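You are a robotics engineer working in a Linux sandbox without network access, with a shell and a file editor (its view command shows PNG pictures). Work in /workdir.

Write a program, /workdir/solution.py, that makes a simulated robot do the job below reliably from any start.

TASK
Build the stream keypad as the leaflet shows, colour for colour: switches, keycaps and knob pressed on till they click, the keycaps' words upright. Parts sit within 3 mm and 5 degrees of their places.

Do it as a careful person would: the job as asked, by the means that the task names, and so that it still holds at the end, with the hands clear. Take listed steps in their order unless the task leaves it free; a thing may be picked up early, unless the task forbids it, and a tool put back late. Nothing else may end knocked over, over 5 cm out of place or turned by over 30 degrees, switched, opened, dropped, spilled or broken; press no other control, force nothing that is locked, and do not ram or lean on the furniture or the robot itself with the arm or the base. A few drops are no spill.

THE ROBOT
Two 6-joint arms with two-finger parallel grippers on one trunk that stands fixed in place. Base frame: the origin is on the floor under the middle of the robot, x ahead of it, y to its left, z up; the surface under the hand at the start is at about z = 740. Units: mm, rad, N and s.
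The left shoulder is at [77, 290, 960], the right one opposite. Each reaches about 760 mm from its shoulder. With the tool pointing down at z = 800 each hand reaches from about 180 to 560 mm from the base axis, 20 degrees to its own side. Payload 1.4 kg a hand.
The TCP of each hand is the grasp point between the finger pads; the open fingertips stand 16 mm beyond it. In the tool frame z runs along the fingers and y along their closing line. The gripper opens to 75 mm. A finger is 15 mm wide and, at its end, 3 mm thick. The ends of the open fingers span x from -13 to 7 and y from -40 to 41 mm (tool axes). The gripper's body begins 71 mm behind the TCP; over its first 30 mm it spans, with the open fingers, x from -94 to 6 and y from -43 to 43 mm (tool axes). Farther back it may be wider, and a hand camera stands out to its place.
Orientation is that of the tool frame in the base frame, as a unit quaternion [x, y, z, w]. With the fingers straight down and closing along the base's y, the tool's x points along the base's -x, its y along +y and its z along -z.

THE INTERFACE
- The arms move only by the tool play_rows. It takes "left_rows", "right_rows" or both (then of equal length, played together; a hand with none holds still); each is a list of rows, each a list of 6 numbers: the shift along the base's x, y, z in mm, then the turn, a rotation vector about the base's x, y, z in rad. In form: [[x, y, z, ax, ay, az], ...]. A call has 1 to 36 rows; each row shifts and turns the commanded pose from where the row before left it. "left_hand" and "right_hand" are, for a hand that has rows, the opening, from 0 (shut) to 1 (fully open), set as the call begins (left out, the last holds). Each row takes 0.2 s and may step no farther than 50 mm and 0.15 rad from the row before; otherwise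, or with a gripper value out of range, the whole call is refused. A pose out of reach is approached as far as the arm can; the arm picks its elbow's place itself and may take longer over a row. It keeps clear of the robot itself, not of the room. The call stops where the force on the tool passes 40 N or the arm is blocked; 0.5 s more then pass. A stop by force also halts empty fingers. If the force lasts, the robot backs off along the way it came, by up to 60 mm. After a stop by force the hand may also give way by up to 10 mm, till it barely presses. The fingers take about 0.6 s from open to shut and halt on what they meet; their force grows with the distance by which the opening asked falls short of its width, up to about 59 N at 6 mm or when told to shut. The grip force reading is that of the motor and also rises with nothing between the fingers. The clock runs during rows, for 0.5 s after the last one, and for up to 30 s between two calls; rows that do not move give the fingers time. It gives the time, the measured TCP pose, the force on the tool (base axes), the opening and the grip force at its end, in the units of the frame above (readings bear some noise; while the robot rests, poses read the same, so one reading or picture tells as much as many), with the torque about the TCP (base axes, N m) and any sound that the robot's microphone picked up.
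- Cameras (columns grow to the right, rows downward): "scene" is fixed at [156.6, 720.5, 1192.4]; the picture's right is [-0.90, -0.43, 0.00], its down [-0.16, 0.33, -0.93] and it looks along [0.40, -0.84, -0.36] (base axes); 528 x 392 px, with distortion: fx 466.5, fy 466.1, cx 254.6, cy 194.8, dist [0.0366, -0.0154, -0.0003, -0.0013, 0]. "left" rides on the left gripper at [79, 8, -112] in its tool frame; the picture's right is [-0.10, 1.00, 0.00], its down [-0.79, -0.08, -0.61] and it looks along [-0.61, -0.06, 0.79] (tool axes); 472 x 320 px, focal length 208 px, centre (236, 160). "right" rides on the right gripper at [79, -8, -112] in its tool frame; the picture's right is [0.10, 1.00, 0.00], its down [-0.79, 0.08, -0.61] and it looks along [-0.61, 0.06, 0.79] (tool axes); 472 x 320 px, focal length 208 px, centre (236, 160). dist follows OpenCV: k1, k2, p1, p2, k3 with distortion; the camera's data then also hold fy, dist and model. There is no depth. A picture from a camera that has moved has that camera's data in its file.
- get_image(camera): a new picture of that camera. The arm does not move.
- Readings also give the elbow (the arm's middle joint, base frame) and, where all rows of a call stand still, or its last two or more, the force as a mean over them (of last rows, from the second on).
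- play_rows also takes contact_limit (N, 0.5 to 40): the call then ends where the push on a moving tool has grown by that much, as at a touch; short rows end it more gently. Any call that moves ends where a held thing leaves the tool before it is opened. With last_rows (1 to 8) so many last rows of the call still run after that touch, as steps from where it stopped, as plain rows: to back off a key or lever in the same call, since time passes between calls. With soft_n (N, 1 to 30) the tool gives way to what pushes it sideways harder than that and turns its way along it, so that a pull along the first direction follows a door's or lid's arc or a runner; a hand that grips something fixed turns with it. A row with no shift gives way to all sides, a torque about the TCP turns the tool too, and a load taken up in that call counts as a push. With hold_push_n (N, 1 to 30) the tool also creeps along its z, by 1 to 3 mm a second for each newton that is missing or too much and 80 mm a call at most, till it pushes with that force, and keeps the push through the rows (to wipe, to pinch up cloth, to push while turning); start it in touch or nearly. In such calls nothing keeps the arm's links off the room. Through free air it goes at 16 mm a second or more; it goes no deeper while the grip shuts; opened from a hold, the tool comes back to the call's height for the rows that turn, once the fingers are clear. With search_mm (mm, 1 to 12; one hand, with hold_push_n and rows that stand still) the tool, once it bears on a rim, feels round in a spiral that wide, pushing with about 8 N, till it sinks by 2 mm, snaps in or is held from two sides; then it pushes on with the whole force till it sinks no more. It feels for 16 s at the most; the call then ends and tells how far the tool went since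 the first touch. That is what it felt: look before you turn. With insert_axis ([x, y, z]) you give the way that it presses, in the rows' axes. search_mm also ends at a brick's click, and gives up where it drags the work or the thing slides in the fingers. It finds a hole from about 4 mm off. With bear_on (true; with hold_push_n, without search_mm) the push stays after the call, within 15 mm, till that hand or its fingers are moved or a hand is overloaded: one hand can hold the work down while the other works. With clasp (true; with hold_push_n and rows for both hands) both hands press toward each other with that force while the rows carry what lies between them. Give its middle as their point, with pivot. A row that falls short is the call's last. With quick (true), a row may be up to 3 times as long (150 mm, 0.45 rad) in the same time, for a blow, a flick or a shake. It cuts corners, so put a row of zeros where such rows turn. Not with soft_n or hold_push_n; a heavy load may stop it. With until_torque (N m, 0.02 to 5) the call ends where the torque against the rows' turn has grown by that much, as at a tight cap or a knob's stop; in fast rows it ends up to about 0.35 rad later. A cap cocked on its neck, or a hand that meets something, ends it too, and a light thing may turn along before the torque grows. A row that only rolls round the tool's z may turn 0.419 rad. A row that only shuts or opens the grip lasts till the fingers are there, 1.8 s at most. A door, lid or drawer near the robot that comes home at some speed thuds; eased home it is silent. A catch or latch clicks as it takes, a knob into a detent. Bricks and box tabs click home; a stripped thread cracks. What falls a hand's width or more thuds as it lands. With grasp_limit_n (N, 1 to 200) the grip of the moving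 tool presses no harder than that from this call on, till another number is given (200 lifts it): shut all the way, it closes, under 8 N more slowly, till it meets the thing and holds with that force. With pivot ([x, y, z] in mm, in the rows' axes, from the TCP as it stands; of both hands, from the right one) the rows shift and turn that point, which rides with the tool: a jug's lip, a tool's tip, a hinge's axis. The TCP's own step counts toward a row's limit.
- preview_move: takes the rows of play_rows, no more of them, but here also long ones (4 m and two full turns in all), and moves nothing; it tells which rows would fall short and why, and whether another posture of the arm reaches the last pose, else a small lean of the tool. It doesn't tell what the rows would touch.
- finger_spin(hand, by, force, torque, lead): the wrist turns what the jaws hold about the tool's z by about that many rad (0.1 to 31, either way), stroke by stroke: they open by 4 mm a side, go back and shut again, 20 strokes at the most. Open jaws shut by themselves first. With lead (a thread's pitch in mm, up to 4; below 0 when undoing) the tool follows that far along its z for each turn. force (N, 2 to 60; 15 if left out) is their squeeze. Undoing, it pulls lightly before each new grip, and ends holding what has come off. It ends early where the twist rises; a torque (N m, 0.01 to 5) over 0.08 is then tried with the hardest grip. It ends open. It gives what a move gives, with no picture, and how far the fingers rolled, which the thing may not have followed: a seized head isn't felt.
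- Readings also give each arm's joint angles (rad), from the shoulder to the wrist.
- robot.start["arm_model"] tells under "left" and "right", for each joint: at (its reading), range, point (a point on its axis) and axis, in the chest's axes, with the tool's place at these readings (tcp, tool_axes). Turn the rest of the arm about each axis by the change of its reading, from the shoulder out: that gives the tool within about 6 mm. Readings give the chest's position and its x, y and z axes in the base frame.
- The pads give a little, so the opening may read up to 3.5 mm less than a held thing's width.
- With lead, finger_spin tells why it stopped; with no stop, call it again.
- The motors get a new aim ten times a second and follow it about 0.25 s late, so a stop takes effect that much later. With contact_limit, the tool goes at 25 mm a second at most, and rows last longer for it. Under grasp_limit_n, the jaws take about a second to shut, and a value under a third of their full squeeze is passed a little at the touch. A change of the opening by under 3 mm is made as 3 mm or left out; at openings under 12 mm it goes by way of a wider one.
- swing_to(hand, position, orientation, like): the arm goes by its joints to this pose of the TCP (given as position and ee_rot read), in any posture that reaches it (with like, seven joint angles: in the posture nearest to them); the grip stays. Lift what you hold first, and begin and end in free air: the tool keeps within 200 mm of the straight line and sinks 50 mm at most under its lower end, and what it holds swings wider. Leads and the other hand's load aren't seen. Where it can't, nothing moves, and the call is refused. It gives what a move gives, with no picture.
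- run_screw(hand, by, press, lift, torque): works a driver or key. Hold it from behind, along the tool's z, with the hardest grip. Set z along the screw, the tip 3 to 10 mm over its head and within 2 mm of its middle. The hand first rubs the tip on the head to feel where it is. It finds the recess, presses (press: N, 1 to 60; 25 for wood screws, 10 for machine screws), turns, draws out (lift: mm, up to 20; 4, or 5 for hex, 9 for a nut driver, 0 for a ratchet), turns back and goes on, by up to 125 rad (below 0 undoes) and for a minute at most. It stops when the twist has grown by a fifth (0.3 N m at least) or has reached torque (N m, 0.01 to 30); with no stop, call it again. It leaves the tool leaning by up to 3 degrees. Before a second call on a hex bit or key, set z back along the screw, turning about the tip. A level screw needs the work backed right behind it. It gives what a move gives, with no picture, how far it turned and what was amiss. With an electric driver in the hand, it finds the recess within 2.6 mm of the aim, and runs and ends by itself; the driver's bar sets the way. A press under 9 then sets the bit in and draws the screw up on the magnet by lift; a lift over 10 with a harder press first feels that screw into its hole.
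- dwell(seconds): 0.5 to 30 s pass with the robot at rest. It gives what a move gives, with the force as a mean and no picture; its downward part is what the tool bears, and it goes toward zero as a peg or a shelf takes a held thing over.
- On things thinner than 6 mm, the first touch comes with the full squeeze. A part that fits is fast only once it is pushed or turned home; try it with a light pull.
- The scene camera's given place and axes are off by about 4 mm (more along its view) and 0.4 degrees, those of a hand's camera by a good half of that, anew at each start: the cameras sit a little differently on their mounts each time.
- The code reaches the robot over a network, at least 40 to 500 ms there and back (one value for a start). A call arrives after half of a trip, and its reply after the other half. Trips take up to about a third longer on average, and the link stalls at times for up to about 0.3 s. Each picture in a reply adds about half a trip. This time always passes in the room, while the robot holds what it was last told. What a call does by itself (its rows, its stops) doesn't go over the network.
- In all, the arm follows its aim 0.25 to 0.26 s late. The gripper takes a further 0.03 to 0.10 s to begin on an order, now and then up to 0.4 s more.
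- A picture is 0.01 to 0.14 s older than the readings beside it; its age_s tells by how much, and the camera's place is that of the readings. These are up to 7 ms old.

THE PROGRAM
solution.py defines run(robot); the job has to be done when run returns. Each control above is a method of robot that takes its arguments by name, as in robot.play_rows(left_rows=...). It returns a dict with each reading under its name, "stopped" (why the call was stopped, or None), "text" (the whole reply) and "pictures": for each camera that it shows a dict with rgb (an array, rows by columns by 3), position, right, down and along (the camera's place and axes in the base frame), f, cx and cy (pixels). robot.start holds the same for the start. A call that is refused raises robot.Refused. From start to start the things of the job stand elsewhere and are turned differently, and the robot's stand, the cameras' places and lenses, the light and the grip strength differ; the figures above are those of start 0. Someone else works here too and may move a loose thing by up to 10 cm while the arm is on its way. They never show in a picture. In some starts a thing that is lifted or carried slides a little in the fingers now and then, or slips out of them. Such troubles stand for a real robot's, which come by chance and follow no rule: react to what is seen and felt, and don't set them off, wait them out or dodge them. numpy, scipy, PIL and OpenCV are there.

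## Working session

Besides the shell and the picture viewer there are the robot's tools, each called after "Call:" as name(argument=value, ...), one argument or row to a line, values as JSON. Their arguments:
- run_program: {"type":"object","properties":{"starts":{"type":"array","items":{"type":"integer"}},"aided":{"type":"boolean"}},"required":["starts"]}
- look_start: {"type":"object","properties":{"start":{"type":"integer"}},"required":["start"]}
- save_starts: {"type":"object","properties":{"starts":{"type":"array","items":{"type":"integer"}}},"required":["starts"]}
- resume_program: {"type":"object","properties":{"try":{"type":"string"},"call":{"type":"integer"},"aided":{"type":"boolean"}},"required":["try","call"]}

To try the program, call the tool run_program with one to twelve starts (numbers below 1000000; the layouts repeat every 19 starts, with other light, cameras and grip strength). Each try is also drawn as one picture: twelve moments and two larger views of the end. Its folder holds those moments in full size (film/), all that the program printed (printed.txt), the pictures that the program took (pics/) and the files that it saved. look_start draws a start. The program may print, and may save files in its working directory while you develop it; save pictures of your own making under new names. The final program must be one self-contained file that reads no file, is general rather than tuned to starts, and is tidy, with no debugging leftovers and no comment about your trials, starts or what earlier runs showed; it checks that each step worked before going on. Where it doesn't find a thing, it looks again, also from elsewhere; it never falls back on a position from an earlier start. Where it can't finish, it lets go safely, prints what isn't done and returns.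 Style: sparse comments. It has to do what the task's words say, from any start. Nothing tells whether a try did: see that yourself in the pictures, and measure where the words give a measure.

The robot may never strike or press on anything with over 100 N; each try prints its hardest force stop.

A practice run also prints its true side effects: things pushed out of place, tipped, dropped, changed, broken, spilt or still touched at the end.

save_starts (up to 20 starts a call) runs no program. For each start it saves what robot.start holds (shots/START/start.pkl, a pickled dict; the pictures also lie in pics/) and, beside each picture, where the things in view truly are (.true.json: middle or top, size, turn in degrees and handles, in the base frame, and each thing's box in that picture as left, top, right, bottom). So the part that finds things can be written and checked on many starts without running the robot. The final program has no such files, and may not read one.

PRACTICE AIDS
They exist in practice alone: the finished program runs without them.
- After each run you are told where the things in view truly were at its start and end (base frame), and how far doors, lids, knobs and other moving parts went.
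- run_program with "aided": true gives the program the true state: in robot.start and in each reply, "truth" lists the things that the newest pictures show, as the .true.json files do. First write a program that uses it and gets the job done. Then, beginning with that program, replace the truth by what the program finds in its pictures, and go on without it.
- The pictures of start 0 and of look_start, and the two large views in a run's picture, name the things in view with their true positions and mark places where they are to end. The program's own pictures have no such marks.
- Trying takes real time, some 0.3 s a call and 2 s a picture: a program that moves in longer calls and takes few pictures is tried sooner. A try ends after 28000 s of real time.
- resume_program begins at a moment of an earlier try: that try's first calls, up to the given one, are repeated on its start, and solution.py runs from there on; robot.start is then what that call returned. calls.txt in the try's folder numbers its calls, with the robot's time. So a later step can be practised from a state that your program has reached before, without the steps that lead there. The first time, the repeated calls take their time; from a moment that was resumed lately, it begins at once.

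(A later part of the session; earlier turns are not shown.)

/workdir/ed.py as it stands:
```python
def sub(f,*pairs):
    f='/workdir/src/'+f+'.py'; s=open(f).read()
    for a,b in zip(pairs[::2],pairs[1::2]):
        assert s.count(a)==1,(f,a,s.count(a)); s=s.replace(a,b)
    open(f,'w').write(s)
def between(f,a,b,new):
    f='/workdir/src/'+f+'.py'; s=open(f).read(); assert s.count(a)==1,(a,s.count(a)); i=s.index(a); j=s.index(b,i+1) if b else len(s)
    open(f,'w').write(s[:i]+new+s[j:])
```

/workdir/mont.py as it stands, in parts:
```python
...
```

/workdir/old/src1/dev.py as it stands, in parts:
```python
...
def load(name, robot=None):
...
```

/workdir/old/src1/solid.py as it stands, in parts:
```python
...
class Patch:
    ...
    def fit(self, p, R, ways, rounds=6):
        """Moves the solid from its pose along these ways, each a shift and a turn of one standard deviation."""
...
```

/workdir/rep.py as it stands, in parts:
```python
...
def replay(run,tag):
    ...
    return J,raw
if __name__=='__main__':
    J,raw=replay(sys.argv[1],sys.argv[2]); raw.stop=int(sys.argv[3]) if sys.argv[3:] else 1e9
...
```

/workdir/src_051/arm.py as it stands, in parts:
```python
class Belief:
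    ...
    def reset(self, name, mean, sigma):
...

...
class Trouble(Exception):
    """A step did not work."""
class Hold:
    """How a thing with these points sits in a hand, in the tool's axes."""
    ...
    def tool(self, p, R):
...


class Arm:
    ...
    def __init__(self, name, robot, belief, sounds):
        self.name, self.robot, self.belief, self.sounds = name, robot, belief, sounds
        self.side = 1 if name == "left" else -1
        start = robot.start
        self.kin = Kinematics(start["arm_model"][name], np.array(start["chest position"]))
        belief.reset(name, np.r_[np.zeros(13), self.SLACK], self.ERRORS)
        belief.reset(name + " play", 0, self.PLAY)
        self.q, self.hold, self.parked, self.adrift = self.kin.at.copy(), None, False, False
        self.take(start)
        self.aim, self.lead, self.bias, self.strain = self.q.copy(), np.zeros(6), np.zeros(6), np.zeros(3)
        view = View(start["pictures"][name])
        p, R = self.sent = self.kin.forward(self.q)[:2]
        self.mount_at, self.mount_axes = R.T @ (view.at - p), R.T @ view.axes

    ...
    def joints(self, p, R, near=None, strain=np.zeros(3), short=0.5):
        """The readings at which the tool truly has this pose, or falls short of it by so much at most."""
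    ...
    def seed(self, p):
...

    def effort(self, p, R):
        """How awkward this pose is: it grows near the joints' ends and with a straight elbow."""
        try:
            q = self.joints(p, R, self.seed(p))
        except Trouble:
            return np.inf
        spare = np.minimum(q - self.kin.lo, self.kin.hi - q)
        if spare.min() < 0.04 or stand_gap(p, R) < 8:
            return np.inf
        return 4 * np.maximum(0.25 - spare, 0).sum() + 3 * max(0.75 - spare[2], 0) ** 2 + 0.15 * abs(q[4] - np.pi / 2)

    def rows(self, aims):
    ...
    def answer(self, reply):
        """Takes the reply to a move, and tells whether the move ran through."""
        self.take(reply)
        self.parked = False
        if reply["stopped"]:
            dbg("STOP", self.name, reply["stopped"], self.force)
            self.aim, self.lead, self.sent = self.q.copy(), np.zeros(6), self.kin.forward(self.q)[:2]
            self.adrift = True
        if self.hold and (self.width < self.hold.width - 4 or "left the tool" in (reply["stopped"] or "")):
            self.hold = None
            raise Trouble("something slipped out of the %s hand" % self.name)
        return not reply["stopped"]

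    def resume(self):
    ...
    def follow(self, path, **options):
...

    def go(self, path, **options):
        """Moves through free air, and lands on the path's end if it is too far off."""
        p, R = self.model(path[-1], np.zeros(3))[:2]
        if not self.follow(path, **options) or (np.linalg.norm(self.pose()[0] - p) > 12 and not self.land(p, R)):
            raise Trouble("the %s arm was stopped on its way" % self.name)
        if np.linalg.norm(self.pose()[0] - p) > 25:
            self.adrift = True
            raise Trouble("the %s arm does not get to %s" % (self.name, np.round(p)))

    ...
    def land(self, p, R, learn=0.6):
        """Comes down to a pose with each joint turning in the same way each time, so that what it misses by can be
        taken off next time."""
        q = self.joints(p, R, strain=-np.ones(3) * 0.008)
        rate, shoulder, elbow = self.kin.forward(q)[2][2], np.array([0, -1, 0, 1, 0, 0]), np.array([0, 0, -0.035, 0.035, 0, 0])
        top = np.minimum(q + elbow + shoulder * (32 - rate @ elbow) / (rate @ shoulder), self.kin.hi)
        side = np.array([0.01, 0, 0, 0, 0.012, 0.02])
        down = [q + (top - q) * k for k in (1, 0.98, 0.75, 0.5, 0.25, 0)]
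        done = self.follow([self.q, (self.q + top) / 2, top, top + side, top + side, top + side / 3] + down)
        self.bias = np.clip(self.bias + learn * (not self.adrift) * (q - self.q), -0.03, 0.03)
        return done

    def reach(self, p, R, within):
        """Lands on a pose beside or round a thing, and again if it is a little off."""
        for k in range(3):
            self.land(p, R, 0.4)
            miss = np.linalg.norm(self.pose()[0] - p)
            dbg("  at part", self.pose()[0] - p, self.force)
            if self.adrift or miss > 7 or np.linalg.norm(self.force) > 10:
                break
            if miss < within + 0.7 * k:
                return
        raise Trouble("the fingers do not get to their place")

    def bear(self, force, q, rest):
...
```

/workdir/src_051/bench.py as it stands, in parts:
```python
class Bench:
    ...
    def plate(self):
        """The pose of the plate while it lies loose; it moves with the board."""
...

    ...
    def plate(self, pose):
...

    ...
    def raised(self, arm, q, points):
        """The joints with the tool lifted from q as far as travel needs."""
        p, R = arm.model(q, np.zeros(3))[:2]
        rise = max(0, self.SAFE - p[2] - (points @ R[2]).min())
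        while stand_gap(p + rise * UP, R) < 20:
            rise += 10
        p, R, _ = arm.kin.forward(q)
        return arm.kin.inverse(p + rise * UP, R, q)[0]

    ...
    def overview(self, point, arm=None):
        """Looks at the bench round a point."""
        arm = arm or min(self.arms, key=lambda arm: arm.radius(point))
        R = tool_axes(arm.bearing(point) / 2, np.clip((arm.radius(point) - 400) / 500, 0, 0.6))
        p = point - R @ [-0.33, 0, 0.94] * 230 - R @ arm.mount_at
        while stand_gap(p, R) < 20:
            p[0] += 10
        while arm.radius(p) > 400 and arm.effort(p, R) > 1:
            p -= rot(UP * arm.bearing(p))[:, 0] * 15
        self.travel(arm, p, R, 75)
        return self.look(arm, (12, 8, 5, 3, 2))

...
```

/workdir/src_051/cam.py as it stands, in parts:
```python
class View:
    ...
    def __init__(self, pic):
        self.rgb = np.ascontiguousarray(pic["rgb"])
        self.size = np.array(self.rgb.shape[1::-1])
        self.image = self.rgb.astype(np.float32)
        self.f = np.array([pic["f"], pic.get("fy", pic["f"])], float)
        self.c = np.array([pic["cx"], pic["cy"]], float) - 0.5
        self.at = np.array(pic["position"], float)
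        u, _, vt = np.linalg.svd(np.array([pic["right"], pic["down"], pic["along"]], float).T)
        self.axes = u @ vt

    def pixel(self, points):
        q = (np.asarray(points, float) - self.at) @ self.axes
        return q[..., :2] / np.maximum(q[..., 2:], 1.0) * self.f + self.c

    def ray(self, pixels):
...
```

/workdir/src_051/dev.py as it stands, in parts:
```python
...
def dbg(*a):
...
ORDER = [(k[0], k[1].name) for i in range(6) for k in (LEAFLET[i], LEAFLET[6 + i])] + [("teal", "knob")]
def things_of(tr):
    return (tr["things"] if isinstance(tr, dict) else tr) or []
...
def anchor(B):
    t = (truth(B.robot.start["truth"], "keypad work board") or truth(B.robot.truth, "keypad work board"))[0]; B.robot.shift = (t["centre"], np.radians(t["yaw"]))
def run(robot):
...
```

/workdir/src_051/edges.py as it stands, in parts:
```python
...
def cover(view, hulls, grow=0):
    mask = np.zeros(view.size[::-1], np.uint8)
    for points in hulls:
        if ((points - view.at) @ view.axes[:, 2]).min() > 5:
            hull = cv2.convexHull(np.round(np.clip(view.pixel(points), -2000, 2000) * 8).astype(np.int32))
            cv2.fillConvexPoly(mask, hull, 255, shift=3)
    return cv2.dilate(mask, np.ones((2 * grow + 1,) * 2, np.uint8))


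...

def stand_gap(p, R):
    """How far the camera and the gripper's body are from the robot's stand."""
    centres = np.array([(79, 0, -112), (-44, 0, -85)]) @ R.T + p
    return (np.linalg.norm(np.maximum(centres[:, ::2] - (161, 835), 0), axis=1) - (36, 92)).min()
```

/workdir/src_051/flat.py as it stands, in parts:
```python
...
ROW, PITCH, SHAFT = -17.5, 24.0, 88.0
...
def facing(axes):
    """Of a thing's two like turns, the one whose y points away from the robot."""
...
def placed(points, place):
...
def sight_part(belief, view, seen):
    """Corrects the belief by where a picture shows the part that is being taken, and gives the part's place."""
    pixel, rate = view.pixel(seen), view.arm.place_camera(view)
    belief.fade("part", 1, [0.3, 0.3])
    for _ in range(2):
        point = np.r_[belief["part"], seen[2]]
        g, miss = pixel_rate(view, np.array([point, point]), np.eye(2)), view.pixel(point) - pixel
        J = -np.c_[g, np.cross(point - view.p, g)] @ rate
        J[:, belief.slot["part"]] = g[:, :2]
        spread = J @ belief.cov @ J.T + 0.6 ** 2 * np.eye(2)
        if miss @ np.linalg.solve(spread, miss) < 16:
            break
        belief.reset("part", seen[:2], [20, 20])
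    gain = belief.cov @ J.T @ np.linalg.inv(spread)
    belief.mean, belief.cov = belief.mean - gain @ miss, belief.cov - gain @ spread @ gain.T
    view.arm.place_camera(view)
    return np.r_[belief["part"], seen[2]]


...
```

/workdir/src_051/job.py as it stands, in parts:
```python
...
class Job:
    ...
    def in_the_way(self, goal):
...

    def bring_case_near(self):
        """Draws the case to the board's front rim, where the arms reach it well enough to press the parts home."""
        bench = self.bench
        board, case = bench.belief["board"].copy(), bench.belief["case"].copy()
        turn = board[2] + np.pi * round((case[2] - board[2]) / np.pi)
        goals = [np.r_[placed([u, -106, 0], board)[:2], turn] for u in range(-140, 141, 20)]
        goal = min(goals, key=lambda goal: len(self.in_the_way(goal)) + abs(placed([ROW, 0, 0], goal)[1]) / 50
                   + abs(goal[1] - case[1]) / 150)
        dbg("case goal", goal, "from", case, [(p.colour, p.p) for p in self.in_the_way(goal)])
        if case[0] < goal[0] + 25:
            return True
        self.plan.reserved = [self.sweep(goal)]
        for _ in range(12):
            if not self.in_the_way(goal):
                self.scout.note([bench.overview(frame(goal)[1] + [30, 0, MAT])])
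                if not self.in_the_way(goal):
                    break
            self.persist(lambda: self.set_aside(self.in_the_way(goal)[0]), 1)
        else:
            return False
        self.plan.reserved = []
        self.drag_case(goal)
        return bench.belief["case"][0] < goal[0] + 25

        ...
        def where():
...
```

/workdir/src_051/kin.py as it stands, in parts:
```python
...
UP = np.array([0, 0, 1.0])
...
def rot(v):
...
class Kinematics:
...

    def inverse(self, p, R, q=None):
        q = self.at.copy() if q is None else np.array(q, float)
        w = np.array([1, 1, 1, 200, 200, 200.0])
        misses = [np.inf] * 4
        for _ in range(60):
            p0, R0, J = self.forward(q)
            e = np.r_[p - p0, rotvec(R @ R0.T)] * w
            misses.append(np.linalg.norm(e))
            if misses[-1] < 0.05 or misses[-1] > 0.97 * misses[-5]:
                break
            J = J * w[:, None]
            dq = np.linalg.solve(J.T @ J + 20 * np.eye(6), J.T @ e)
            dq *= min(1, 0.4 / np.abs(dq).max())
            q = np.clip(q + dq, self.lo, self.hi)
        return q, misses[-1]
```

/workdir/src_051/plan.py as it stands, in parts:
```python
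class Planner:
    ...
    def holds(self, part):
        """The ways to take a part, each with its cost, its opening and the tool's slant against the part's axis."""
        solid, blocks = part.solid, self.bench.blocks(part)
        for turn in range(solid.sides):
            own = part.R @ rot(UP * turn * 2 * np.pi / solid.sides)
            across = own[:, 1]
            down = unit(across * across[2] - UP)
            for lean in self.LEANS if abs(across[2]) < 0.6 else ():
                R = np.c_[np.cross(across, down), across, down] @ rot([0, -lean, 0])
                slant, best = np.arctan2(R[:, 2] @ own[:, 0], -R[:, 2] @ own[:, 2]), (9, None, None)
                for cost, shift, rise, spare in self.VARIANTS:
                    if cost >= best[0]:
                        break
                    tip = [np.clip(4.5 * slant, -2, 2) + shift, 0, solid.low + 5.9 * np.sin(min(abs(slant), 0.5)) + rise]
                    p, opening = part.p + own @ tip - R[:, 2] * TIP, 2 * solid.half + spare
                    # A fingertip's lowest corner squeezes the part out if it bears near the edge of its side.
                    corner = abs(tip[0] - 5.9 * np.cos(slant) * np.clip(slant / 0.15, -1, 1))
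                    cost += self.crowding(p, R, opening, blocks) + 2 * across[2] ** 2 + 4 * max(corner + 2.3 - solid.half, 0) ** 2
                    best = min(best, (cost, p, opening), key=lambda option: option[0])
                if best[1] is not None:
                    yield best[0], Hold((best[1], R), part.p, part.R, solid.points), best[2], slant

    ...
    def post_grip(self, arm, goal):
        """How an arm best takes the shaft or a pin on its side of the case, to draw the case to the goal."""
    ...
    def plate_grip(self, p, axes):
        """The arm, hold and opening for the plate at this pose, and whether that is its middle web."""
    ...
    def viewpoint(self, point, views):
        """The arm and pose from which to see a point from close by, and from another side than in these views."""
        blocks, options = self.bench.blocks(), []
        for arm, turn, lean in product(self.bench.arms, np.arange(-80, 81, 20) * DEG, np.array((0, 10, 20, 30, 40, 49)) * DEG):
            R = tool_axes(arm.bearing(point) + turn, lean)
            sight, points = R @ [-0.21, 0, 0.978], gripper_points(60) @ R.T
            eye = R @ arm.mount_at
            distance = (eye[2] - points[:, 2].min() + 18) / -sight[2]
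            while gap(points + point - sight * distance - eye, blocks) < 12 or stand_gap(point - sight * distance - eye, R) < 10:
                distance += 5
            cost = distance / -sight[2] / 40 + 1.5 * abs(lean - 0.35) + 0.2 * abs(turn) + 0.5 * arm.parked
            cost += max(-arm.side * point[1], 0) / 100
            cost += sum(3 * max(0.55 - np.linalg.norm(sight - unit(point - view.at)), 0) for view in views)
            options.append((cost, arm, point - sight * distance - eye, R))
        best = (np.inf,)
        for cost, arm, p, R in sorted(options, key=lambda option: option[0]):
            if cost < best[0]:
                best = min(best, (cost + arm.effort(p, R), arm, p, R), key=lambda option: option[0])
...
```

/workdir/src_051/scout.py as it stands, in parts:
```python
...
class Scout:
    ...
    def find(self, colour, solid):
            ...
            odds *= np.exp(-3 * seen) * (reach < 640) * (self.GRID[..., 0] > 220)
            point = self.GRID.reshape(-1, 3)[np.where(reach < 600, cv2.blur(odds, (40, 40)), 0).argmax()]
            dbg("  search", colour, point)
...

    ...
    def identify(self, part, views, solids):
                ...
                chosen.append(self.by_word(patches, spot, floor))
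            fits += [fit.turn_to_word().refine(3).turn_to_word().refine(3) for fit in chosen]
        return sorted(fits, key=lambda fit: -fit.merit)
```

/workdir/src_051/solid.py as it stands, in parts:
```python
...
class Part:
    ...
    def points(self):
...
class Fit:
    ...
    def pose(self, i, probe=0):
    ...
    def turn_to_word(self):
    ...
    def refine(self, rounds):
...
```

```bash
cd /workdir && awk '$1>=850 && $1<=890' runs/051_start55/out.txt | cut -c1-220; cat lib2.py | head -60; cat src/solid.py | head -120
```

```text
851   track [0.1 0.3 0. ] 0.6 area 212 gain 644  [(44, 44), (48, 46)] | ERR [ 0.8 -0.4  0.4] dyaw 0 tilt 0/0
851     sighted [-0.1 -0.2 -0. ]
851   hover 18 [1.  2.1 1.7] [-0.1  0.9  1.6]
853   track [ 0.1 -0.1  0. ] -1.1 area 209 gain 582  [(35, 31), (46, 46)] | ERR [ 0.8 -0.7  0.3] dyaw -1 tilt 0/0
853     sighted [-0. -0.  0.]
853   hover 18 [ 0.3 -0.4 -1.2] [-0.4 -0.1  1.8]
855   track [0. 0. 0.] 0.6 area 210 gain 623  [(39, 36), (47, 46)] | ERR [ 0.8 -0.7  0.4] dyaw -0 tilt 0/0
855     sighted [ 0. -0. -0.]
855   hover 18 [0.2 0.9 1.2] [0.  0.4 2.2]
856   at part [-1.   0.2  0.4] [-0.5 -0.2  1.5]
857   gripped 14.3 [-0.1  0.8  4.3]
858   track [-0.3  0.8  0. ] 0.0 area 147 gain 598  [(10, 10), (40, 32)] | ERR [0.5 0.1 0.3] dyaw -0 tilt 0/0
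858     sighted [-0.  -0.1  0. ]
858   hold [ 3.2 -0.3 22.5] planned [ 3.9 -0.  22.3] turn [-0.1 -0.1 -0. ] {'board': (10, 10), 'case': (40, 32)}
858   lost orange [300.   23.1 740. ]
862 STOP right stopped in row 12 (right hand): the held thing left the tool; the commanded pose is now the measured one [0.  0.4 1.4]
862 TROUBLE something slipped out of the right hand ['    return all(self.answer(self.robot.play_rows(**{self.name + "_rows": rows[i:i + 36]}, **options))', '    raise Trouble("something slipped out of the %s hand" % sel
865   search orange [476. -84.   0.]
867   lost blue [434.   51.  769.1]
867   search orange [ 362. -120.    0.]
869   noted orange [ 539. -132.    0.] 0.24
869   lost teal [ 377. -207.  740.]
871   seen orange switch right [ 522.9 -135.5  755.7] areas [158.] gains [498.] margin 6  | ERR [0.2 1.1 3.4] dyaw 4 tilt 64/98
873   seen orange switch right [ 522.8 -134.1  755.8] areas [150. 151.] gains [491. 574.] margin 3  | ERR [0.1 2.6 3.1] dyaw 4 tilt 67/98
875   seen orange switch right [ 537.2 -129.8  757.4] areas [135. 156. 217.] gains [ 629.  737. 1138.] margin 24  | ERR [-0.   0.5  0.4] dyaw 2 tilt 97/98
877   seen orange switch right [ 537.6 -129.6  757.4] areas [135. 155. 218. 176.] gains [ 603.  739. 1150.  998.] margin 42  | ERR [0.2 0.9 0.4] dyaw 0 tilt 97/98
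877 TROUBLE no grip reaches the orange switch ['    arm, hold, opening, direct = self.plan.taking(part, direct)', '    raise Trouble("no grip reaches the %s %s" % (part.colour, part.solid.name))']
882   seen orange switch right [ 523.  -133.9  755.3] areas [143.] gains [380.] margin 15  | ERR [0.3 0.6 3.7] dyaw -12 tilt 58/98
884   seen orange switch right [ 537.8 -129.3  757.4] areas [124. 153.] gains [562. 735.] margin 1  | ERR [0.5 0.8 0.4] dyaw 3 tilt 97/98
886   seen orange switch right [ 537.4 -129.9  757.4] areas [123. 153. 213.] gains [ 574.  747. 1105.] margin 29  | ERR [-0.1  0.5  0.4] dyaw 0 tilt 97/98
886 TROUBLE no grip reaches the orange switch ['    arm, hold, opening, direct = self.plan.taking(part, direct)', '    raise Trouble("no grip reaches the %s %s" % (part.colour, part.solid.name))']
import os; os.environ["OMP_NUM_THREADS"]=os.environ["OPENBLAS_NUM_THREADS"]="1"
import pickle,sys,glob,json,os,io,time
_cwd=os.getcwd(); os.chdir('/tmp')
for f in open('/workdir/order.txt').read().split(): exec(compile(open(f'/workdir/src/{f}.py').read(),f'/workdir/src/{f}.py','exec'))
os.chdir(_cwd)
from mont import mont
dbg=print
def revive(v):
    v.image=v.rgb.astype(np.float32); return v
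def close(run):
    d=load(glob.glob(f'/workdir/runs/{run}/close.pkl')[0])
    for v in d['views']+[o[3] for o in d['out']]: revive(v)
    return d
def crop(v,p,r=30,gamma=0.75):
    c=np.round(v.pixel(p)).astype(int).clip(0,[471,319]); im=cv2.copyMakeBorder(v.rgb[:,:,::-1],r,r,r,r,0)[c[1]:c[1]+2*r,c[0]:c[0]+2*r]
    return np.clip((im/255.)**gamma*275,0,255).astype(np.uint8)
def show(P,s=5):
    im=P.image
    a=cv2.resize(np.clip((im[:,:,::-1]/255)**.75*275,0,255).astype(np.uint8),None,fx=s,fy=s,interpolation=cv2.INTER_CUBIC)
    px=((P.view.pixel(P.solid.points@P.R.T+P.p)-P.low+.5)*s-.5)
    b=a.copy()
    for k in P.solid.showing((P.view.at-P.p)@P.R):
        q=np.round(px[P.solid.faces[k]]*8).astype(np.int32); mk=np.zeros(a.shape[:2],np.uint8); cv2.fillConvexPoly(mk,q,255,shift=3); b[mk>0]=a[mk>0]
        cv2.polylines(b,[q],True,(255,0,255),1,cv2.LINE_AA,3)
    return b
def tile(ims,out,cols,n=150):
    mont([cv2.resize(i,None,fx=n/max(i.shape),fy=n/max(i.shape),interpolation=cv2.INTER_AREA) for i in ims],out,cols,1)
KIND={'keypad switch':SWITCH,'stream keycap':KEYCAP,'volume knob':KNOB}
def overlay(B,v,s=2,rows=230):
    im=cv2.resize(v.rgb[:rows,:,::-1],None,fx=s,fy=s,interpolation=cv2.INTER_CUBIC)
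    for name,edges,pixels,normal,weight,seen in v.found:
        px=v.pixel(placed(edges[:,:3],B.belief[name])); miss=np.abs(((px-pixels)*normal).sum(1))
        for p,m,w,sn in zip(px,miss,weight,seen):
            if sn: cv2.circle(im,tuple(int(x) for x in np.round(((p+.5)*s-.5)*8)),9,(0,255,0) if m<.8 and w>0 else (0,0,255),-1,cv2.LINE_AA,3)
    return im
def metas(run):
    d=glob.glob(f'/workdir/runs/{run}*')[0]; M=pickle.load(open(d+'/log.pkl','rb'))['metas']
    fs=[f for f in sorted(glob.glob(d+'/pics/*.png'),key=lambda f:int(f.split('/')[-1].split('_')[0])) if not f.split('/')[-1].startswith('000')]
    L=pickle.load(open(d+'/log.pkl','rb'))['log']; txt=open(d+'/out.txt').read(); n0=int(txt.split('RESUME ')[1].split()[0]) if 'RESUME ' in txt else 0
    ns=[i for i,(n,_,_) in enumerate(L,n0+1) if n=='get_image']; fs=fs[len(fs)-len(ns):]; F=dict(zip(ns,fs))
    for m in M: m['file']=F[m['n']]
    return {m['n']:m for m in M}
def view_of(m):
    v=View.__new__(View); v.rgb=cv2.imread(m['file'])[:,:,::-1].copy(); v.image=v.rgb.astype(np.float32); v.size=np.array([472,320])
    for k in ('at','axes','f','c','p','R','width'): setattr(v,k,m[k])
    v.fingers=cover(v,[h@v.R.T+v.p for h in finger_hulls(v.width)],1); v.fingers[218:]=255; v.gripper=cv2.dilate(v.fingers,np.ones((7,7),np.uint8)); v.meta=m
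    return v
def drawn(m,s=1.6,rows=230):
    v=view_of(m); im=cv2.resize(v.rgb[:rows,:,::-1],None,fx=s,fy=s,interpolation=cv2.INTER_CUBIC); P=m['places']
    E=[placed(BOARD_EDGES[:,:3],P['board'])]+([placed(CASE_EDGES[:,:3],P['case'])] if 'case' in P else [])
    if m['plate'][0]=='loose': E.append(placed(outline(0,0,86,14,m['plate'][1]+5,0,4)[:,:3],P['plate']))
    E=np.vstack(E); E=E[(E-v.at)@v.axes[:,2]>20]
    for p in v.pixel(E): cv2.circle(im,tuple(int(x) for x in np.round(((p.clip(-99,999)+.5)*s-.5)*8)),7,(255,0,255),-1,cv2.LINE_AA,3)
    cv2.putText(im,str(m['n']),(4,18),0,.6,(0,255,255),2); return im


class Solid:
    """A stack of convex pieces about z, each given as rings of half width and height, with a socket underneath if
    none is grey. The fingers take it down to low above its bottom. Over the case, its bottom meets its seat's rim
    at entry and clicks home at seat, and it then stands up to top."""

    def __init__(self, name, sides, pieces, grey, rests, width, low, entry, seat, top):
        self.name, self.sides, self.width, self.low = name, sides, width, low
        self.entry, self.seat, self.top = entry, seat, top
        turns = (np.arange(sides) + 0.5) * 2 * np.pi / sides
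        corner = np.c_[np.cos(turns), np.sin(turns)] / (np.cos(np.pi / 4) if sides == 4 else 1)
        points, self.faces, self.span, self.grey, i = [], [], [], [], np.arange(sides)
        for number, rings in enumerate(pieces):
            first, n = len(points), len(self.faces)
            points += [(*(c * half), z) for half, z in rings for c in corner]
            self.faces += [first + i[::-1], first + sides * (len(rings) - 1) + i]
            for ring in range(first, first + sides * (len(rings) - 1), sides):
                self.faces += [ring + np.array([k, (k + 1) % sides, (k + 1) % sides + sides, k + sides]) for k in i]
            self.span += [(rings[0][1] + rings[-1][1]) / 2] * (len(self.faces) - n)
            self.grey += [number in grey] * (len(self.faces) - n)
        self.socket = None if grey else len(self.faces)
        self.word = len(self.faces) + 1 if name == "keycap" else None
        self.faces += [len(points) + i[::-1]] * (not grey) + self.faces[1:2] * (name == "keycap")
        points += [(*(c * 2.6), 0) for c in corner if not grey]
        for column in (self.span, self.grey):
            column += column[:1] * (len(self.faces) - len(column))
        self.points, self.span, self.grey = np.array(points), np.array(self.span), np.array(self.grey)
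        self.rests = np.array(rests) * DEG
        a, b, c = (self.points[[f[k] for f in self.faces]] for k in range(3))
        self.normals = np.cross(b - a, c - b)
        self.normals /= np.linalg.norm(self.normals, axis=1, keepdims=True) + 1e-9
        self.levels = (self.normals * a).sum(1)
        self.half, self.height = max(half for rings in pieces for half, _ in rings), self.points[:, 2].max()
        self.middle = UP * self.height / 2

    def showing(self, eye):
        """The faces that look toward eye, from the back to the front."""
        order = np.argsort(-np.abs(self.span - eye[2]), kind="stable")
        return order[(self.normals @ eye > self.levels)[order]]


SWITCH = Solid("switch", 4, [[(7, 0), (7, 4.8)], [(7.65, 4.8), (7.65, 5.6)], [(7.27, 5.6), (7.05, 11.6), (6.1, 12.3)],
                             [(3.4, 12.3), (3.4, 12.5)], [(1.3, 12.5), (1.3, 16.7)]], (0, 3), (0, 97), 14.2, 7.3, 5, 0, 12.3)
KEYCAP = Solid("keycap", 4, [[(8.75, 0), (7.45, 11)]], (), (0, 97, 180), 16.8, 3.2, 16.5, 12, 23)
KNOB = Solid("knob", 16, [[(11.3, 0), (11.3, 15.6), (10.4, 16.7)]], (), (0, 90, 180), 21.2, 6, 14, 2, 18.7)
LEAFLET = ([(c, SWITCH, u) for c, u in zip(("red", "yellow", "blue", "green", "purple", "orange"), SOCKETS)]
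           + [(c, KEYCAP, u) for c, u in zip(("white", "green", "orange", "red", "blue", "yellow"), SOCKETS)]
           + [("teal", KNOB, SHAFT)])
SEATS = {(colour, solid): u for colour, solid, u in LEAFLET}


HUES = {"red": 1, "orange": 21, "yellow": 45, "green": 135, "teal": 178, "blue": 221, "purple": 272}


def tinted(image, colour):
    """How clearly each pixel has one of the HUES, from 0 to 1."""
    hue, saturation, value = cv2.split(cv2.cvtColor(image, cv2.COLOR_RGB2HSV))
    off = np.abs((hue[..., None] - np.float32(list(HUES.values())) + 180) % 360 - 180)
    own = (off.argmin(-1) == list(HUES).index(colour)) & (off.min(-1) < 28)
    return own * np.clip((value * (saturation - 0.24) - 2) / (0.14 * value + 2), 0, 1)


class Part:
    """A small part: p is the middle of its bottom, and a keycap's word stands upright along its y."""

    def __init__(self, colour, p):
        self.colour, self.p, self.R, self.solid, self.known = colour, np.array(p, float), np.eye(3), KNOB, False
        self.word, self.tries = np.zeros(4), 0

    def __str__(self):
        return "%s %s" % (self.colour, self.solid.name)

    def middle(self):
        return self.p + self.R @ self.solid.middle

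    def points(self):
        return self.solid.points @ self.R.T + self.p


class Patch:
    """The piece of a picture round a part of some colour, with which drawings of a solid are compared."""
    FINE = 3

    def __init__(self, view, colour, middle, hidden, radius=15):
        pixels = view.pixel(middle + radius * np.r_[view.axes.T, -view.axes.T])
        self.low = np.floor(pixels.min(0) - 4).astype(int).clip(0, view.size - 8)
        high = np.ceil(pixels.max(0) + 4).astype(int).clip(self.low + 8, view.size)
        window = np.s_[self.low[1]:high[1], self.low[0]:high[0]]
        self.view, self.image, self.free = view, view.image[window], (hidden[window] == 0).astype(np.float32)
        self.colour, self.white, self.scale = colour, colour == "white", view.f[0] / np.linalg.norm(middle - view.at)
        light = np.log(self.image.min(2) + 8)
        bright = np.clip((light - np.median(light) - 0.1) / 0.2, 0, 1)
        own = np.zeros_like(light) if self.white else tinted(self.image, colour) * self.free
        tint = np.einsum("yx,yxc->c", own, self.image) + 1e-3
        self.tint, self.plain = tint / tint.max(), self.free * (1 - cv2.dilate(own, None))
        if self.white:
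            bright = cv2.morphologyEx(bright, cv2.MORPH_CLOSE, np.ones((5, 5)))
            gains = 0.3 * bright, 2 * bright - 1
        else:
            gains = 2 * own - 1, own + np.maximum(own, bright) - 1
        self.gains = (np.dstack(gains) * self.free[..., None]).astype(np.float32)

    def match(self, solid, p, R, reach):
        """The pixel shift at which the solid's sides and top best cover its colour, and the area that they explain."""
        top = solid.normals @ R[2] > 0.6
        shades = np.c_[~solid.grey & ~top, ~solid.grey & top, top * 0, top * 0] * 255
        drawn, n = self.draw(solid, p, R, shades)[..., :2] / 255, int(reach * self.scale)
        score = cv2.matchTemplate(np.pad(self.gains, ((n, n), (n, n), (0, 0))), drawn, cv2.TM_CCORR)
        return np.array(cv2.minMaxLoc(score)[3]) - n, score.max() / self.scale ** 2

    def draw(self, solid, p, R, colours):
        h, w = self.free.shape
        canvas = np.zeros((h * self.FINE, w * self.FINE, 4), np.uint8)

        def project(points):
            pixels = self.view.pixel(points @ R.T + p) - self.low
            return np.round(((pixels + 0.5) * self.FINE - 0.5).clip(-2000, 2000) * 16).astype(np.int32)

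        corners = project(solid.points)
```

```bash
cd /workdir && python3 - <<'E'
from ed import *
sub('edges','''        if ((points - view.at) @ view.axes[:, 2]).min() > 5:
            hull = cv2.convexHull(np.round(np.clip(view.pixel(points), -2000, 2000) * 8).astype(np.int32))
            cv2.fillConvexPoly(mask, hull, 255, shift=3)
''','''        depth = (points - view.at) @ view.axes[:, 2] - 10
        ahead, behind = np.flatnonzero(depth > 0), np.flatnonzero(depth <= 0)
        cuts = [points[i] + (points[k] - points[i]) * depth[i] / (depth[i] - depth[k]) for i, k in product(ahead, behind)]
        if len(ahead):
            pixels = view.pixel(np.vstack([points[ahead], *cuts]))
            cv2.fillConvexPoly(mask, cv2.convexHull(np.round(pixels * 8).astype(np.int32)), 255, shift=3)
''','''def stand_gap(p, R):
    """How far the camera and the gripper's body are from the robot's stand."""
    centres = np.array([(79, 0, -112), (-44, 0, -85)]) @ R.T + p
    return (np.linalg.norm(np.maximum(centres[:, ::2] - (161, 835), 0), axis=1) - (36, 92)).min()''',
'''def body_gaps(p, R):
    """How far the camera and the gripper's body are from the robot's stand and from its chest."""
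    centres, radii = np.array([(79, 0, -112), (-44, 0, -85)]) @ R.T + p, (36, 92)
    return (np.linalg.norm(np.maximum(centres[:, ::2] - (161, 835), 0), axis=1) - radii).min(), (centres[:, 0] - 90 - radii).min()''')
sub('kin','''        self.axes = u @ vt

    def forward''','''        self.axes = u @ vt
        # With its elbow nearly straight the arm follows its aims erratically.
        upper, fore = np.cross(np.diff(self.point[1:4], axis=0), self.axis[2])
        self.lo[2] = self.at[2] - np.arctan2(np.cross(upper, fore) @ self.axis[2], upper @ fore) + 0.21

    def forward''',
'''        q = self.at.copy() if q is None else np.array(q, float)
        w = np.array([1, 1, 1, 200, 200, 200.0])
''','''        w = np.array([1, 1, 2, 300, 300, 300.0])
''','def inverse(self, p, R, q=None):','def inverse(self, p, R, q):',
'''            dq = np.linalg.solve(J.T @ J + 20 * np.eye(6), J.T @ e)
            dq *= min(1, 0.4 / np.abs(dq).max())
''','''            for _ in range(2):
                dq = np.linalg.solve(J.T @ J + 20 * np.eye(6), J.T @ e)
                J = J * np.where(dq < 0, q > self.lo, q < self.hi)
            dq *= 0.4 / max(np.abs(dq).max(), 0.4)
''')
sub('arm','''        self.q, self.hold, self.parked, self.adrift = self.kin.at.copy(), None, False, False
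''','''        self.q, self.hold, self.parked, self.adrift, self.failed = self.kin.at.copy(), None, False, False, []
''','''        """How awkward this pose is: it grows near the joints' ends and with a straight elbow."""''',
'''        """How awkward this pose is: it grows near the joints' ends, with a straight elbow and where a move failed."""''',
'''        if spare.min() < 0.04 or stand_gap(p, R) < 8:
            return np.inf
        return 4 * np.maximum(0.25 - spare, 0).sum() + 3 * max(0.75 - spare[2], 0) ** 2 + 0.15 * abs(q[4] - np.pi / 2)
''','''        gap = min(body_gaps(p, R) + body_gaps(*self.kin.forward(q)[:2]))
        if spare.min() < 0.03 or gap < 3:
            return np.inf
        return (4 * np.maximum(0.25 - spare, 0).sum() + 10 * max(0.62 + 0.2 * q[3] - q[2], 0) ** 2 + 0.15 * abs(q[4] - np.pi / 2)
                + 0.1 * max(15 - gap, 0) + 1.5 * sum(np.abs(q - other).max() < 0.15 for other in self.failed))
''','''        if reply["stopped"]:
            dbg("STOP", self.name, reply["stopped"], self.force)
''','''        cut_short = reply["stopped"] or self.name + " hand out of reach" in reply["text"]
        if cut_short:
            dbg("STOP" if reply["stopped"] else "short", self.name, reply["stopped"] or reply["text"].split("as the arm can")[1].split("\\n")[0], self.force)
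''','''        return not reply["stopped"]
''','''        return not cut_short
''','''        if not self.follow(path, **options) or (np.linalg.norm(self.pose()[0] - p) > 12 and not self.land(p, R)):
            raise Trouble("the %s arm was stopped on its way" % self.name)
        if np.linalg.norm(self.pose()[0] - p) > 25:
            self.adrift = True
            raise''','''        ran = self.follow(path, **options) and (np.linalg.norm(self.pose()[0] - p) < 12 or self.land(p, R))
        if not ran or np.linalg.norm(self.pose()[0] - p) > 25:
            self.adrift = True
            self.failed.append(path[-1])
            raise''','''strain=-np.ones(3) * 0.008)''','''strain=-np.ones(3) * 0.008, short=15)''',
'''        top = np.minimum(q + elbow + shoulder * (32 - rate @ elbow) / (rate @ shoulder), self.kin.hi)''',
'''        top = np.clip(q + elbow + shoulder * (32 - rate @ elbow) / (rate @ shoulder), self.kin.lo - 0.03, self.kin.hi)''',
'''                return
        raise Trouble("the fingers do not get''','''                return
        self.failed.append(self.q)
        raise Trouble("the fingers do not get''')
sub('bench','''        while stand_gap(p + rise * UP, R) < 20:''','''        while body_gaps(p + rise * UP, R)[0] < 20:''',
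'''        while stand_gap(p, R) < 20:
            p[0] += 10''','''        while min(body_gaps(p, R)) < 30:
            p[0] += 10''')
sub('plan','''stand_gap(point - sight * distance - eye, R) < 10:''','''body_gaps(point - sight * distance - eye, R)[0] < 20:''',
'''            for lean in self.LEANS if abs(across[2]) < 0.6 else ():
                R = np.c_[np.cross(across, down), across, down] @ rot([0, -lean, 0])
''','''            cants = (0, -0.22, 0.22, -0.44, 0.44) if abs(own[2, 2]) < 0.5 else (0,)
            for lean, cant in product(self.LEANS, cants) if abs(across[2]) < 0.6 else ():
                R = np.c_[np.cross(across, down), across, down] @ rot([cant, 0, 0]) @ rot([0, -lean, 0])
''','''                    yield best[0], Hold(''','''                    yield best[0] + 12 * abs(cant), Hold(''')
sub('job','''                   + abs(goal[1] - case[1]) / 150)
''','''                   + abs(goal[1] - case[1]) / 150 + 2.5 * self.screens_plate(goal))
''','''    def bring_case_near(self):''','''    def screens_plate(self, goal):
        """Whether the case would there be under the camera of a hand that leans far out for the plate's outer end."""
        x, y, _ = self.bench.plate[0] if self.bench.plate else np.zeros(3)
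        return x > 690 and abs(y + 76.5 * np.sign(y) - goal[1]) < 145

    def bring_case_near(self):''')
sub('scout','''np.where(reach < 600, cv2.blur(odds, (40, 40)), 0)''','''np.where((reach < 600) & (self.GRID[..., 0] > 250), cv2.blur(odds, (40, 40)), 0)''',
'''            fits += [fit.turn_to_word().refine(3).turn_to_word().refine(3) for fit in chosen]
''','''            for fit in chosen:
                fit.doubt += 15 * any(other.known and other is not part and str(other) == part.colour + " " + solid.name
                                      for other in self.bench.loose)
                fits.append(fit.turn_to_word().refine(3).turn_to_word().refine(3))
''')
E
grep -n "stand_gap\|\.inverse(" src/*.py | grep -v scout0; sed -n 120,240p src/solid.py; cat build.sh
```

```text
src/arm.py:110:            q, miss = self.kin.inverse(p + p1 - p2, R1 @ R2.T @ R, q)
src/bench.py:158:        return arm.kin.inverse(p + rise * UP, R, q)[0]
        corners = project(solid.points)
        for k in solid.showing((self.view.at - p) @ R):
            for face in project(bars(self.colour)) if k == solid.word else [corners[solid.faces[k]]]:
                cv2.fillConvexPoly(canvas, face, colours[k].tolist(), shift=4)
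        canvas = cv2.resize(canvas.astype(np.float32), (w, h), interpolation=cv2.INTER_AREA)
        return cv2.GaussianBlur(canvas, (5, 5), 0.7)

    def allowed(self, colours, grey, glossy):
        """The nearest colours that faces can have: grey, or the part's tint with some glare."""
        light = colours.mean(1, keepdims=True)
        if self.white:
            return light + (colours - light).clip(-0.1 * light, 0.1 * light)
        chroma = self.tint - self.tint.mean()
        share = (colours @ chroma / (chroma @ chroma + 1e-6))[:, None]
        full = light / self.tint.mean()
        share = share.clip(full * np.where(grey | glossy, 0, 0.7)[:, None], full * np.where(grey, 0.15, 1.4)[:, None])
        return light + share * chroma

    def paint(self, solid, p, R, weight, spread):
        """Finds the colours of the faces and of the ground that best explain the picture."""
        faces = solid.showing((self.view.at - p) @ R)
        shares = []
        for k in range(0, len(faces), 4):
            colours = np.zeros((len(solid.faces), 4))
            colours[faces[k:k + 4], np.arange(len(faces[k:k + 4]))] = 255
            shares.append(self.draw(solid, p, R, colours) / 255)
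        shares = np.concatenate(shares, 2)[..., :len(faces)]
        self.filled = shares.sum(2)
        outside = self.plain * (1 - self.filled).clip(0, 1) ** 12 + 1e-6
        stack = np.dstack([self.image * outside[..., None], outside])
        stack = cv2.GaussianBlur(stack, (0, 0), spread) + 0.01 * cv2.blur(stack, (31, 31))
        self.ground = stack[..., :3] / stack[..., 3:]
        A, w = shares.reshape(-1, len(faces)), weight.reshape(-1, 1)
        rest = (self.image - (1 - self.filled[..., None]) * self.ground).reshape(-1, 3)
        mean = (w * self.filled.reshape(-1, 1) * rest).sum(0) / ((w.ravel() * self.filled.ravel() ** 2).sum() + 1e-6)
        best = np.linalg.solve(A.T @ (A * w) + 0.3 * np.eye(len(faces)), A.T @ (rest * w) + 0.3 * mean).clip(1, 255)
        self.colours = np.tile(np.r_[mean, 255], (len(solid.faces), 1))
        glossy = (solid.normals[faces] @ R[2] > 0.6) | (faces == solid.word)
        self.colours[faces, :3] = self.allowed(best, solid.grey[faces], glossy)

    def miss(self, solid, p, R):
        drawn = self.draw(solid, p, R, self.colours)
        return self.image - drawn[..., :3] - (1 - drawn[..., 3:] / 255) * self.ground


class Fit:
    """A solid that rests on a floor, fitted to patches. It moves along ways, each a shift and a turn of one
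    standard deviation, and has a place of its own in each patch, within slack."""

    def __init__(self, patches, solid, middle, R, floor, ways, slack=4.0):
        self.patches, self.solid, self.floor, self.axes, self.doubt = patches, solid, floor, R, 0
        self.first, self.weights = np.tile(middle, (len(patches), 1)), [patch.free for patch in patches]
        self.x, self.ways = np.zeros(len(ways) + 2 * len(patches)), np.zeros((len(patches), len(ways) + 2 * len(patches), 6))
        self.ways[:, :len(ways)] = ways
        for i in range(len(patches)):
            self.ways[i, len(ways) + 2 * i:][:2] = np.eye(6)[:2] * slack

    def pose(self, i, probe=0):
        d = self.x @ self.ways[i] + probe
        R = rot(d[3:]) @ self.axes
        p = self.first[i] + d[:3] - R @ self.solid.middle
        return np.r_[p[:2], self.floor - (self.solid.points @ R[2]).min()], R

    def align(self, reach):
        self.areas = []
        for i, patch in enumerate(self.patches):
            p, R = self.pose(i)
            shift, area = patch.match(self.solid, p, R, reach)
            middle = p + R @ self.solid.middle
            self.first[i] += patch.view.on_level(patch.view.pixel(middle) + shift, middle[2]) - middle
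            self.areas.append(area)
        self.area = np.mean(self.areas)
        return self

    def read(self):
        """The word's scores for each quarter turn."""
        if self.solid is not KEYCAP:
            return np.zeros(4)
        return sum(read_word(patch.view, patch.colour, *self.pose(i))[0] for i, patch in enumerate(self.patches))

    def turn_to_word(self):
        self.axes = self.axes @ rot(UP * self.read().argmax() * np.pi / 2)
        return self

    def refine(self, rounds):
        probes = np.diag([0.3, 0.3, 0.3, 0.04, 0.04, 0.04])
        for k in range(rounds + 1):
            A, b, self.cost, self.gain = np.eye(len(self.x)), self.x.copy(), 0, []
            for i, (patch, ways) in enumerate(zip(self.patches, self.ways)):
                patch.paint(self.solid, *self.pose(i), self.weights[i], 4.0 if k < rounds / 2 else 2.5)
                miss = patch.miss(self.solid, *self.pose(i))
                size, bare = ((d ** 2).sum(2) / (0.15 * patch.image.mean() + 6) ** 2 for d in (miss, patch.image - patch.ground))
                self.gain.append(float((patch.free * np.log((1 + bare) / (1 + size))).sum()) / patch.scale ** 2)
                self.weights[i] = patch.free / (1 + size / 3)
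                self.cost += float((patch.free * np.log1p(size)).sum()) / patch.scale ** 2 / len(self.patches)
                if k < rounds:
                    used = probes[np.abs(ways).max(0) > 0]
                    J = [(patch.miss(self.solid, *self.pose(i, e)) - patch.miss(self.solid, *self.pose(i, -e))).ravel()
                         / (2 * e.sum()) for e in used]
                    J = ways @ np.sign(used).T @ J / 25
                    Jw = J * np.repeat(self.weights[i].ravel(), 3)
                    A, b = A + Jw @ J.T, b + Jw @ miss.ravel() / 25
            if k < rounds:
                step = 1.4 * np.linalg.solve(A, b)
                self.x = self.x - step / max(1, np.linalg.norm(step @ self.ways * [1, 1, 1, 8, 8, 8], axis=1).max() / 1.5)
        self.poses = [self.pose(i) for i in range(len(self.patches))]
        self.p, self.R = np.mean([p for p, _ in self.poses], 0), self.poses[0][1]
        self.word = self.read()
        self.merit = self.align(0).area - 0.1 * self.cost - self.doubt + self.marks() / len(self.patches)
        return self

    def marks(self):
        """How much it speaks for this pose that the word and the socket show, or against it that they do not."""
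        solid, score = self.solid, 80 * self.word[0]
        for patch, (p, R) in zip(self.patches, self.poses):
            facing = np.clip(unit(patch.view.at - p) @ R[:, 2] * np.array([4, -4]) - 1.2, 0, 1)
            score -= 40 * facing[0] * (solid is KEYCAP)
            if solid.socket:
                shade = patch.colours[solid.socket, :3].sum() / patch.colours[0, :3].sum()
                score += facing[1] * np.clip(200 * (0.8 - shade), -35, 45)
        return score
#!/bin/bash
cd /workdir; cat $(for f in $(cat order.txt); do echo src/$f.py; done) $1 > solution.py; python3 -m py_compile solution.py
```

```bash
cd /workdir && python3 - <<'E'
from ed import *
sub('arm','''        cut_short = reply["stopped"] or self.name + " hand out of reach" in reply["text"]
        if cut_short:
            dbg("STOP" if reply["stopped"] else "short", self.name, reply["stopped"] or reply["text"].split("as the arm can")[1].split("\\n")[0], self.force)
            self.aim, self.lead, self.sent = self.q.copy(), np.zeros(6), self.kin.forward(self.q)[:2]
            self.adrift = True
''','''        if reply["stopped"]:
            dbg("STOP", self.name, reply["stopped"], self.force)
            self.aim, self.lead, self.sent = self.q.copy(), np.zeros(6), self.kin.forward(self.q)[:2]
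        cut_short = bool(reply["stopped"]) or self.name + " hand out of reach" in reply["text"]
        dbg_short(reply)
        self.adrift |= cut_short
''')
sub('dev','''def things_of(tr):''','''def dbg_short(reply):
    for l in reply["text"].split("\\n"):
        if "out of reach" in l and "short by 0.0 mm" not in l: dbg("SHORT", l)
def things_of(tr):''')
E
cat > t30.py <<'E'
# plan checks on checkpoints
from rep import *
import lib2
np.set_printoptions(precision=2,suppress=True,linewidth=200)
def fixup(J):
    for a in J.bench.arms:
        st=pickle.load(open('/workdir/shots/0/start.pkl','rb'))
        k=a.kin; upper, fore = np.cross(np.diff(k.point[1:4], axis=0), k.axis[2])
        k.lo[2] = k.at[2] - np.arctan2(np.cross(upper, fore) @ k.axis[2], upper @ fore) + 0.21
        a.failed=[]
    return J
if __name__=='__main__':
  for s in (38,40,44,46,47,52,55):
    J,raw=replay('051_start%d'%s,'start'); fixup(J); B=J.bench
    print(s,B.arms[0].kin.lo[2],B.plate[0],B.belief['case'])
    class Stop(Exception): pass
    def stop(goal): B.belief.reset('case',goal,[1,1,.01]); raise Stop
    J.drag_case=stop; J.in_the_way0=J.in_the_way
    def overview(*a): raise Stop
    board, case = B.belief["board"].copy(), B.belief["case"].copy()
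    turn = board[2] + np.pi * round((case[2] - board[2]) / np.pi)
    goals = [np.r_[placed([u, -106, 0], board)[:2], turn] for u in range(-140, 141, 20)]
    goal = min(goals, key=lambda goal: len(J.in_the_way(goal)) + abs(placed([ROW, 0, 0], goal)[1]) / 50 + abs(goal[1] - case[1]) / 150 + 2.5 * J.screens_plate(goal))
    print('  goal',goal,len(J.in_the_way(goal)))
    for a in B.arms:
        try: J.plan.post_grip(a,goal)
        except Trouble as e: print(e)
    B.belief.reset('case',goal,[1,1,.01]); t=time.time()
    try:
        arm,hold,o,m=J.plan.plate_grip(B.plate[0],facing(B.plate[1])); p,R=hold.tool(B.plate[0],facing(B.plate[1])); print('  q',arm.joints(p,R,arm.seed(p)),time.time()-t)
    except Trouble as e: print(e)
E
python3 t30.py
```

```text
38 0.4501907438563497 [714.12 -28.98 757.  ] [623.09 -27.76  -1.58]
  goal [511.9  -26.18  -1.58] 1
22 post grip left cost 0.8 [621.02  69.11 786.44] lean 33
22 post grip right cost 0.2 [ 619.01 -116.7   789.76] lean 30
22 plate grip right cost 5.1 False lean 50
  q [0.36 1.37 0.62 0.27 1.84 0.26] 0.45171403884887695
40 0.4500991430329382 [718.71  78.98 757.  ] [627.1   78.12  -1.57]
  goal [515.87  -1.43  -1.57] 2
22 post grip left cost 0.7 [624.93 174.16 786.64] lean 27
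22 post grip right cost 0.4 [622.65 -12.05 789.27] lean 39
22 plate grip left cost 4.7 False lean 47
  q [0.26 1.37 0.61 0.36 1.77 0.2 ] 0.4035983085632324
44 0.45021821633925585 [708.49 -80.21 757.  ] [617.45 -79.57  -1.59]
  goal [507.49   2.7   -1.59] 2
22 post grip left cost 0.8 [615.33  17.82 786.28] lean 36
22 post grip right cost 0.1 [ 614.14 -167.99  789.88] lean 24
22 plate grip right cost 4.1 False lean 44
  q [0.27 1.33 0.64 0.35 1.75 0.27] 0.3871729373931885
46 0.4503990972938936 [682.14  70.67 757.  ] [590.8   70.87  -1.58]
  goal [479.13  32.37  -1.58] 0
22 post grip left cost 0.7 [590.58 166.68 786.68] lean 21
22 post grip right cost 0.2 [587.17 -18.56 789.76] lean 30
22 plate grip left cost 3.7 False lean 41
  q [0.26 1.26 0.79 0.46 1.75 0.12] 0.39485597610473633
47 0.4501964739856741 [615.39 -35.59 757.  ] [524.22 -34.37  -1.6 ]
  goal [413.64 -10.93  -1.6 ] 2
22 post grip left cost 0.7 [527.08  61.06 786.55] lean 15
22 post grip right cost -0.0 [ 521.67 -122.32  789.75] lean 15
22 plate grip right cost 0.8 True lean 35
  q [0.53 1.27 0.69 0.59 1.88 0.53] 0.37644124031066895
52 0.44983373065539634 [726.85  21.36 757.  ] [635.78  21.65  -1.58]
  goal [524.22 -17.07  -1.58] 0
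22 post grip left cost 0.8 [633.15 118.24 786.44] lean 33
22 post grip right cost 0.3 [631.02 -67.63 789.48] lean 36
22 plate grip left cost 6.5 False lean 53
  q [0.35 1.46 0.49 0.33 1.88 0.23] 0.44858527183532715
55 0.450200191150542 [669.01 -82.82 757.  ] [577.62 -81.29  -1.6 ]
  goal [467.27 -38.39  -1.59] 0
22 post grip left cost 0.7 [577.31  15.65 786.56] lean 30
22 post grip right cost 0.0 [ 575.5  -169.25  789.75] lean 15
22 plate grip right cost 2.6 True lean 41
  q [0.41 1.35 0.57 0.53 1.82 0.27] 0.46793103218078613
```

```bash
cd /workdir && cat > t31.py <<'E'
from rep import *
np.set_printoptions(precision=3,suppress=True,linewidth=220)
for d in sorted(glob.glob('runs/%s_*'%sys.argv[1])):
    run=d[5:]; out=[]
    for tag in ('start','near','plate','tealknob'):
        try: J,raw=replay(run,tag)
        except Exception as e: continue
        t=[x for x in things_of(json.load(open(f'shots/{int(run.split("start")[1])%19}/pics/000_scene.true.json'))) if x['name']=='keypad work board'][0]
        b=J.bench.belief; s=b.slot['board']
        out.append('%s %s sd %s'%(tag,np.round(b['board'][:2]-t['centre'][:2],1),np.round(np.sqrt(np.diag(b.cov)[s][:2]),1)))
    print(run,*out); print('    ',b['left'][:13],b['right'][:13])
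E
python3 t31.py 051
```

```text
051_start38 start [-4.1 -7.5] sd [1.6 2.8] near [-5.1 -8.5] sd [0.9 1.7] plate [-4.7 -7.7] sd [0.9 1.6] tealknob [-5.2 -7.3] sd [0.6 0.8]
     [-0.001 -0.002 -0.002 -0.002 -0.025 -0.003  0.371 -0.394  0.301  0.001  0.01   0.009  0.014] [-0.012  0.015 -0.016  0.044  0.012 -0.018  1.235 -0.136  0.488 -0.002  0.004  0.016 -0.004]
051_start40 start [-0.2 -1.4] sd [1.5 2.9] near [-1.8 -2. ] sd [0.7 1.2] plate [-1.9 -1.6] sd [0.7 1.1] tealknob [-1.8 -1.5] sd [0.7 0.9]
     [-0.008  0.002 -0.01   0.003 -0.025 -0.038  0.693 -0.884  0.069  0.     0.011  0.006  0.017] [ 0.006  0.006 -0.017  0.011  0.017  0.001  0.697 -0.32   0.294 -0.001  0.014  0.005  0.004]
051_start42 start [ 3.2 -5.7] sd [1.3 2.2] near [ 1.4 -6.9] sd [1.1 1.6] plate [ 1.1 -7.3] sd [1.  1.5] tealknob [ 1.6 -6.8] sd [0.7 0.8]
     [ 0.032 -0.015  0.001 -0.041  0.047  0.001  0.297  0.522 -0.849  0.007  0.009  0.004  0.008] [-0.031 -0.002 -0.008  0.02  -0.016  0.086 -0.015  0.15   0.563  0.004  0.015  0.009  0.021]Traceback (most recent call last):
  File "/workdir/t31.py", line 8, in <module>
    t=[x for x in things_of(json.load(open(f'shots/{int(run.split("start")[1])%19}/pics/000_scene.true.json'))) if x['name']=='keypad work board'][0]
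      ~~~~~~~~~~~~~~~~~~~~~~~~~~~~~~~~~~~~~~~~~~~~~~~~~~~~~~~~~~~~~~~~~~~~~~~~~~~~~~~~~~~~~~~~~~~~~~~~~~~~~~~~~~~~~~~~~~~~~~~~~~~~~~~~~~~~~~~~~~~~^^^
IndexError: list index out of range
```

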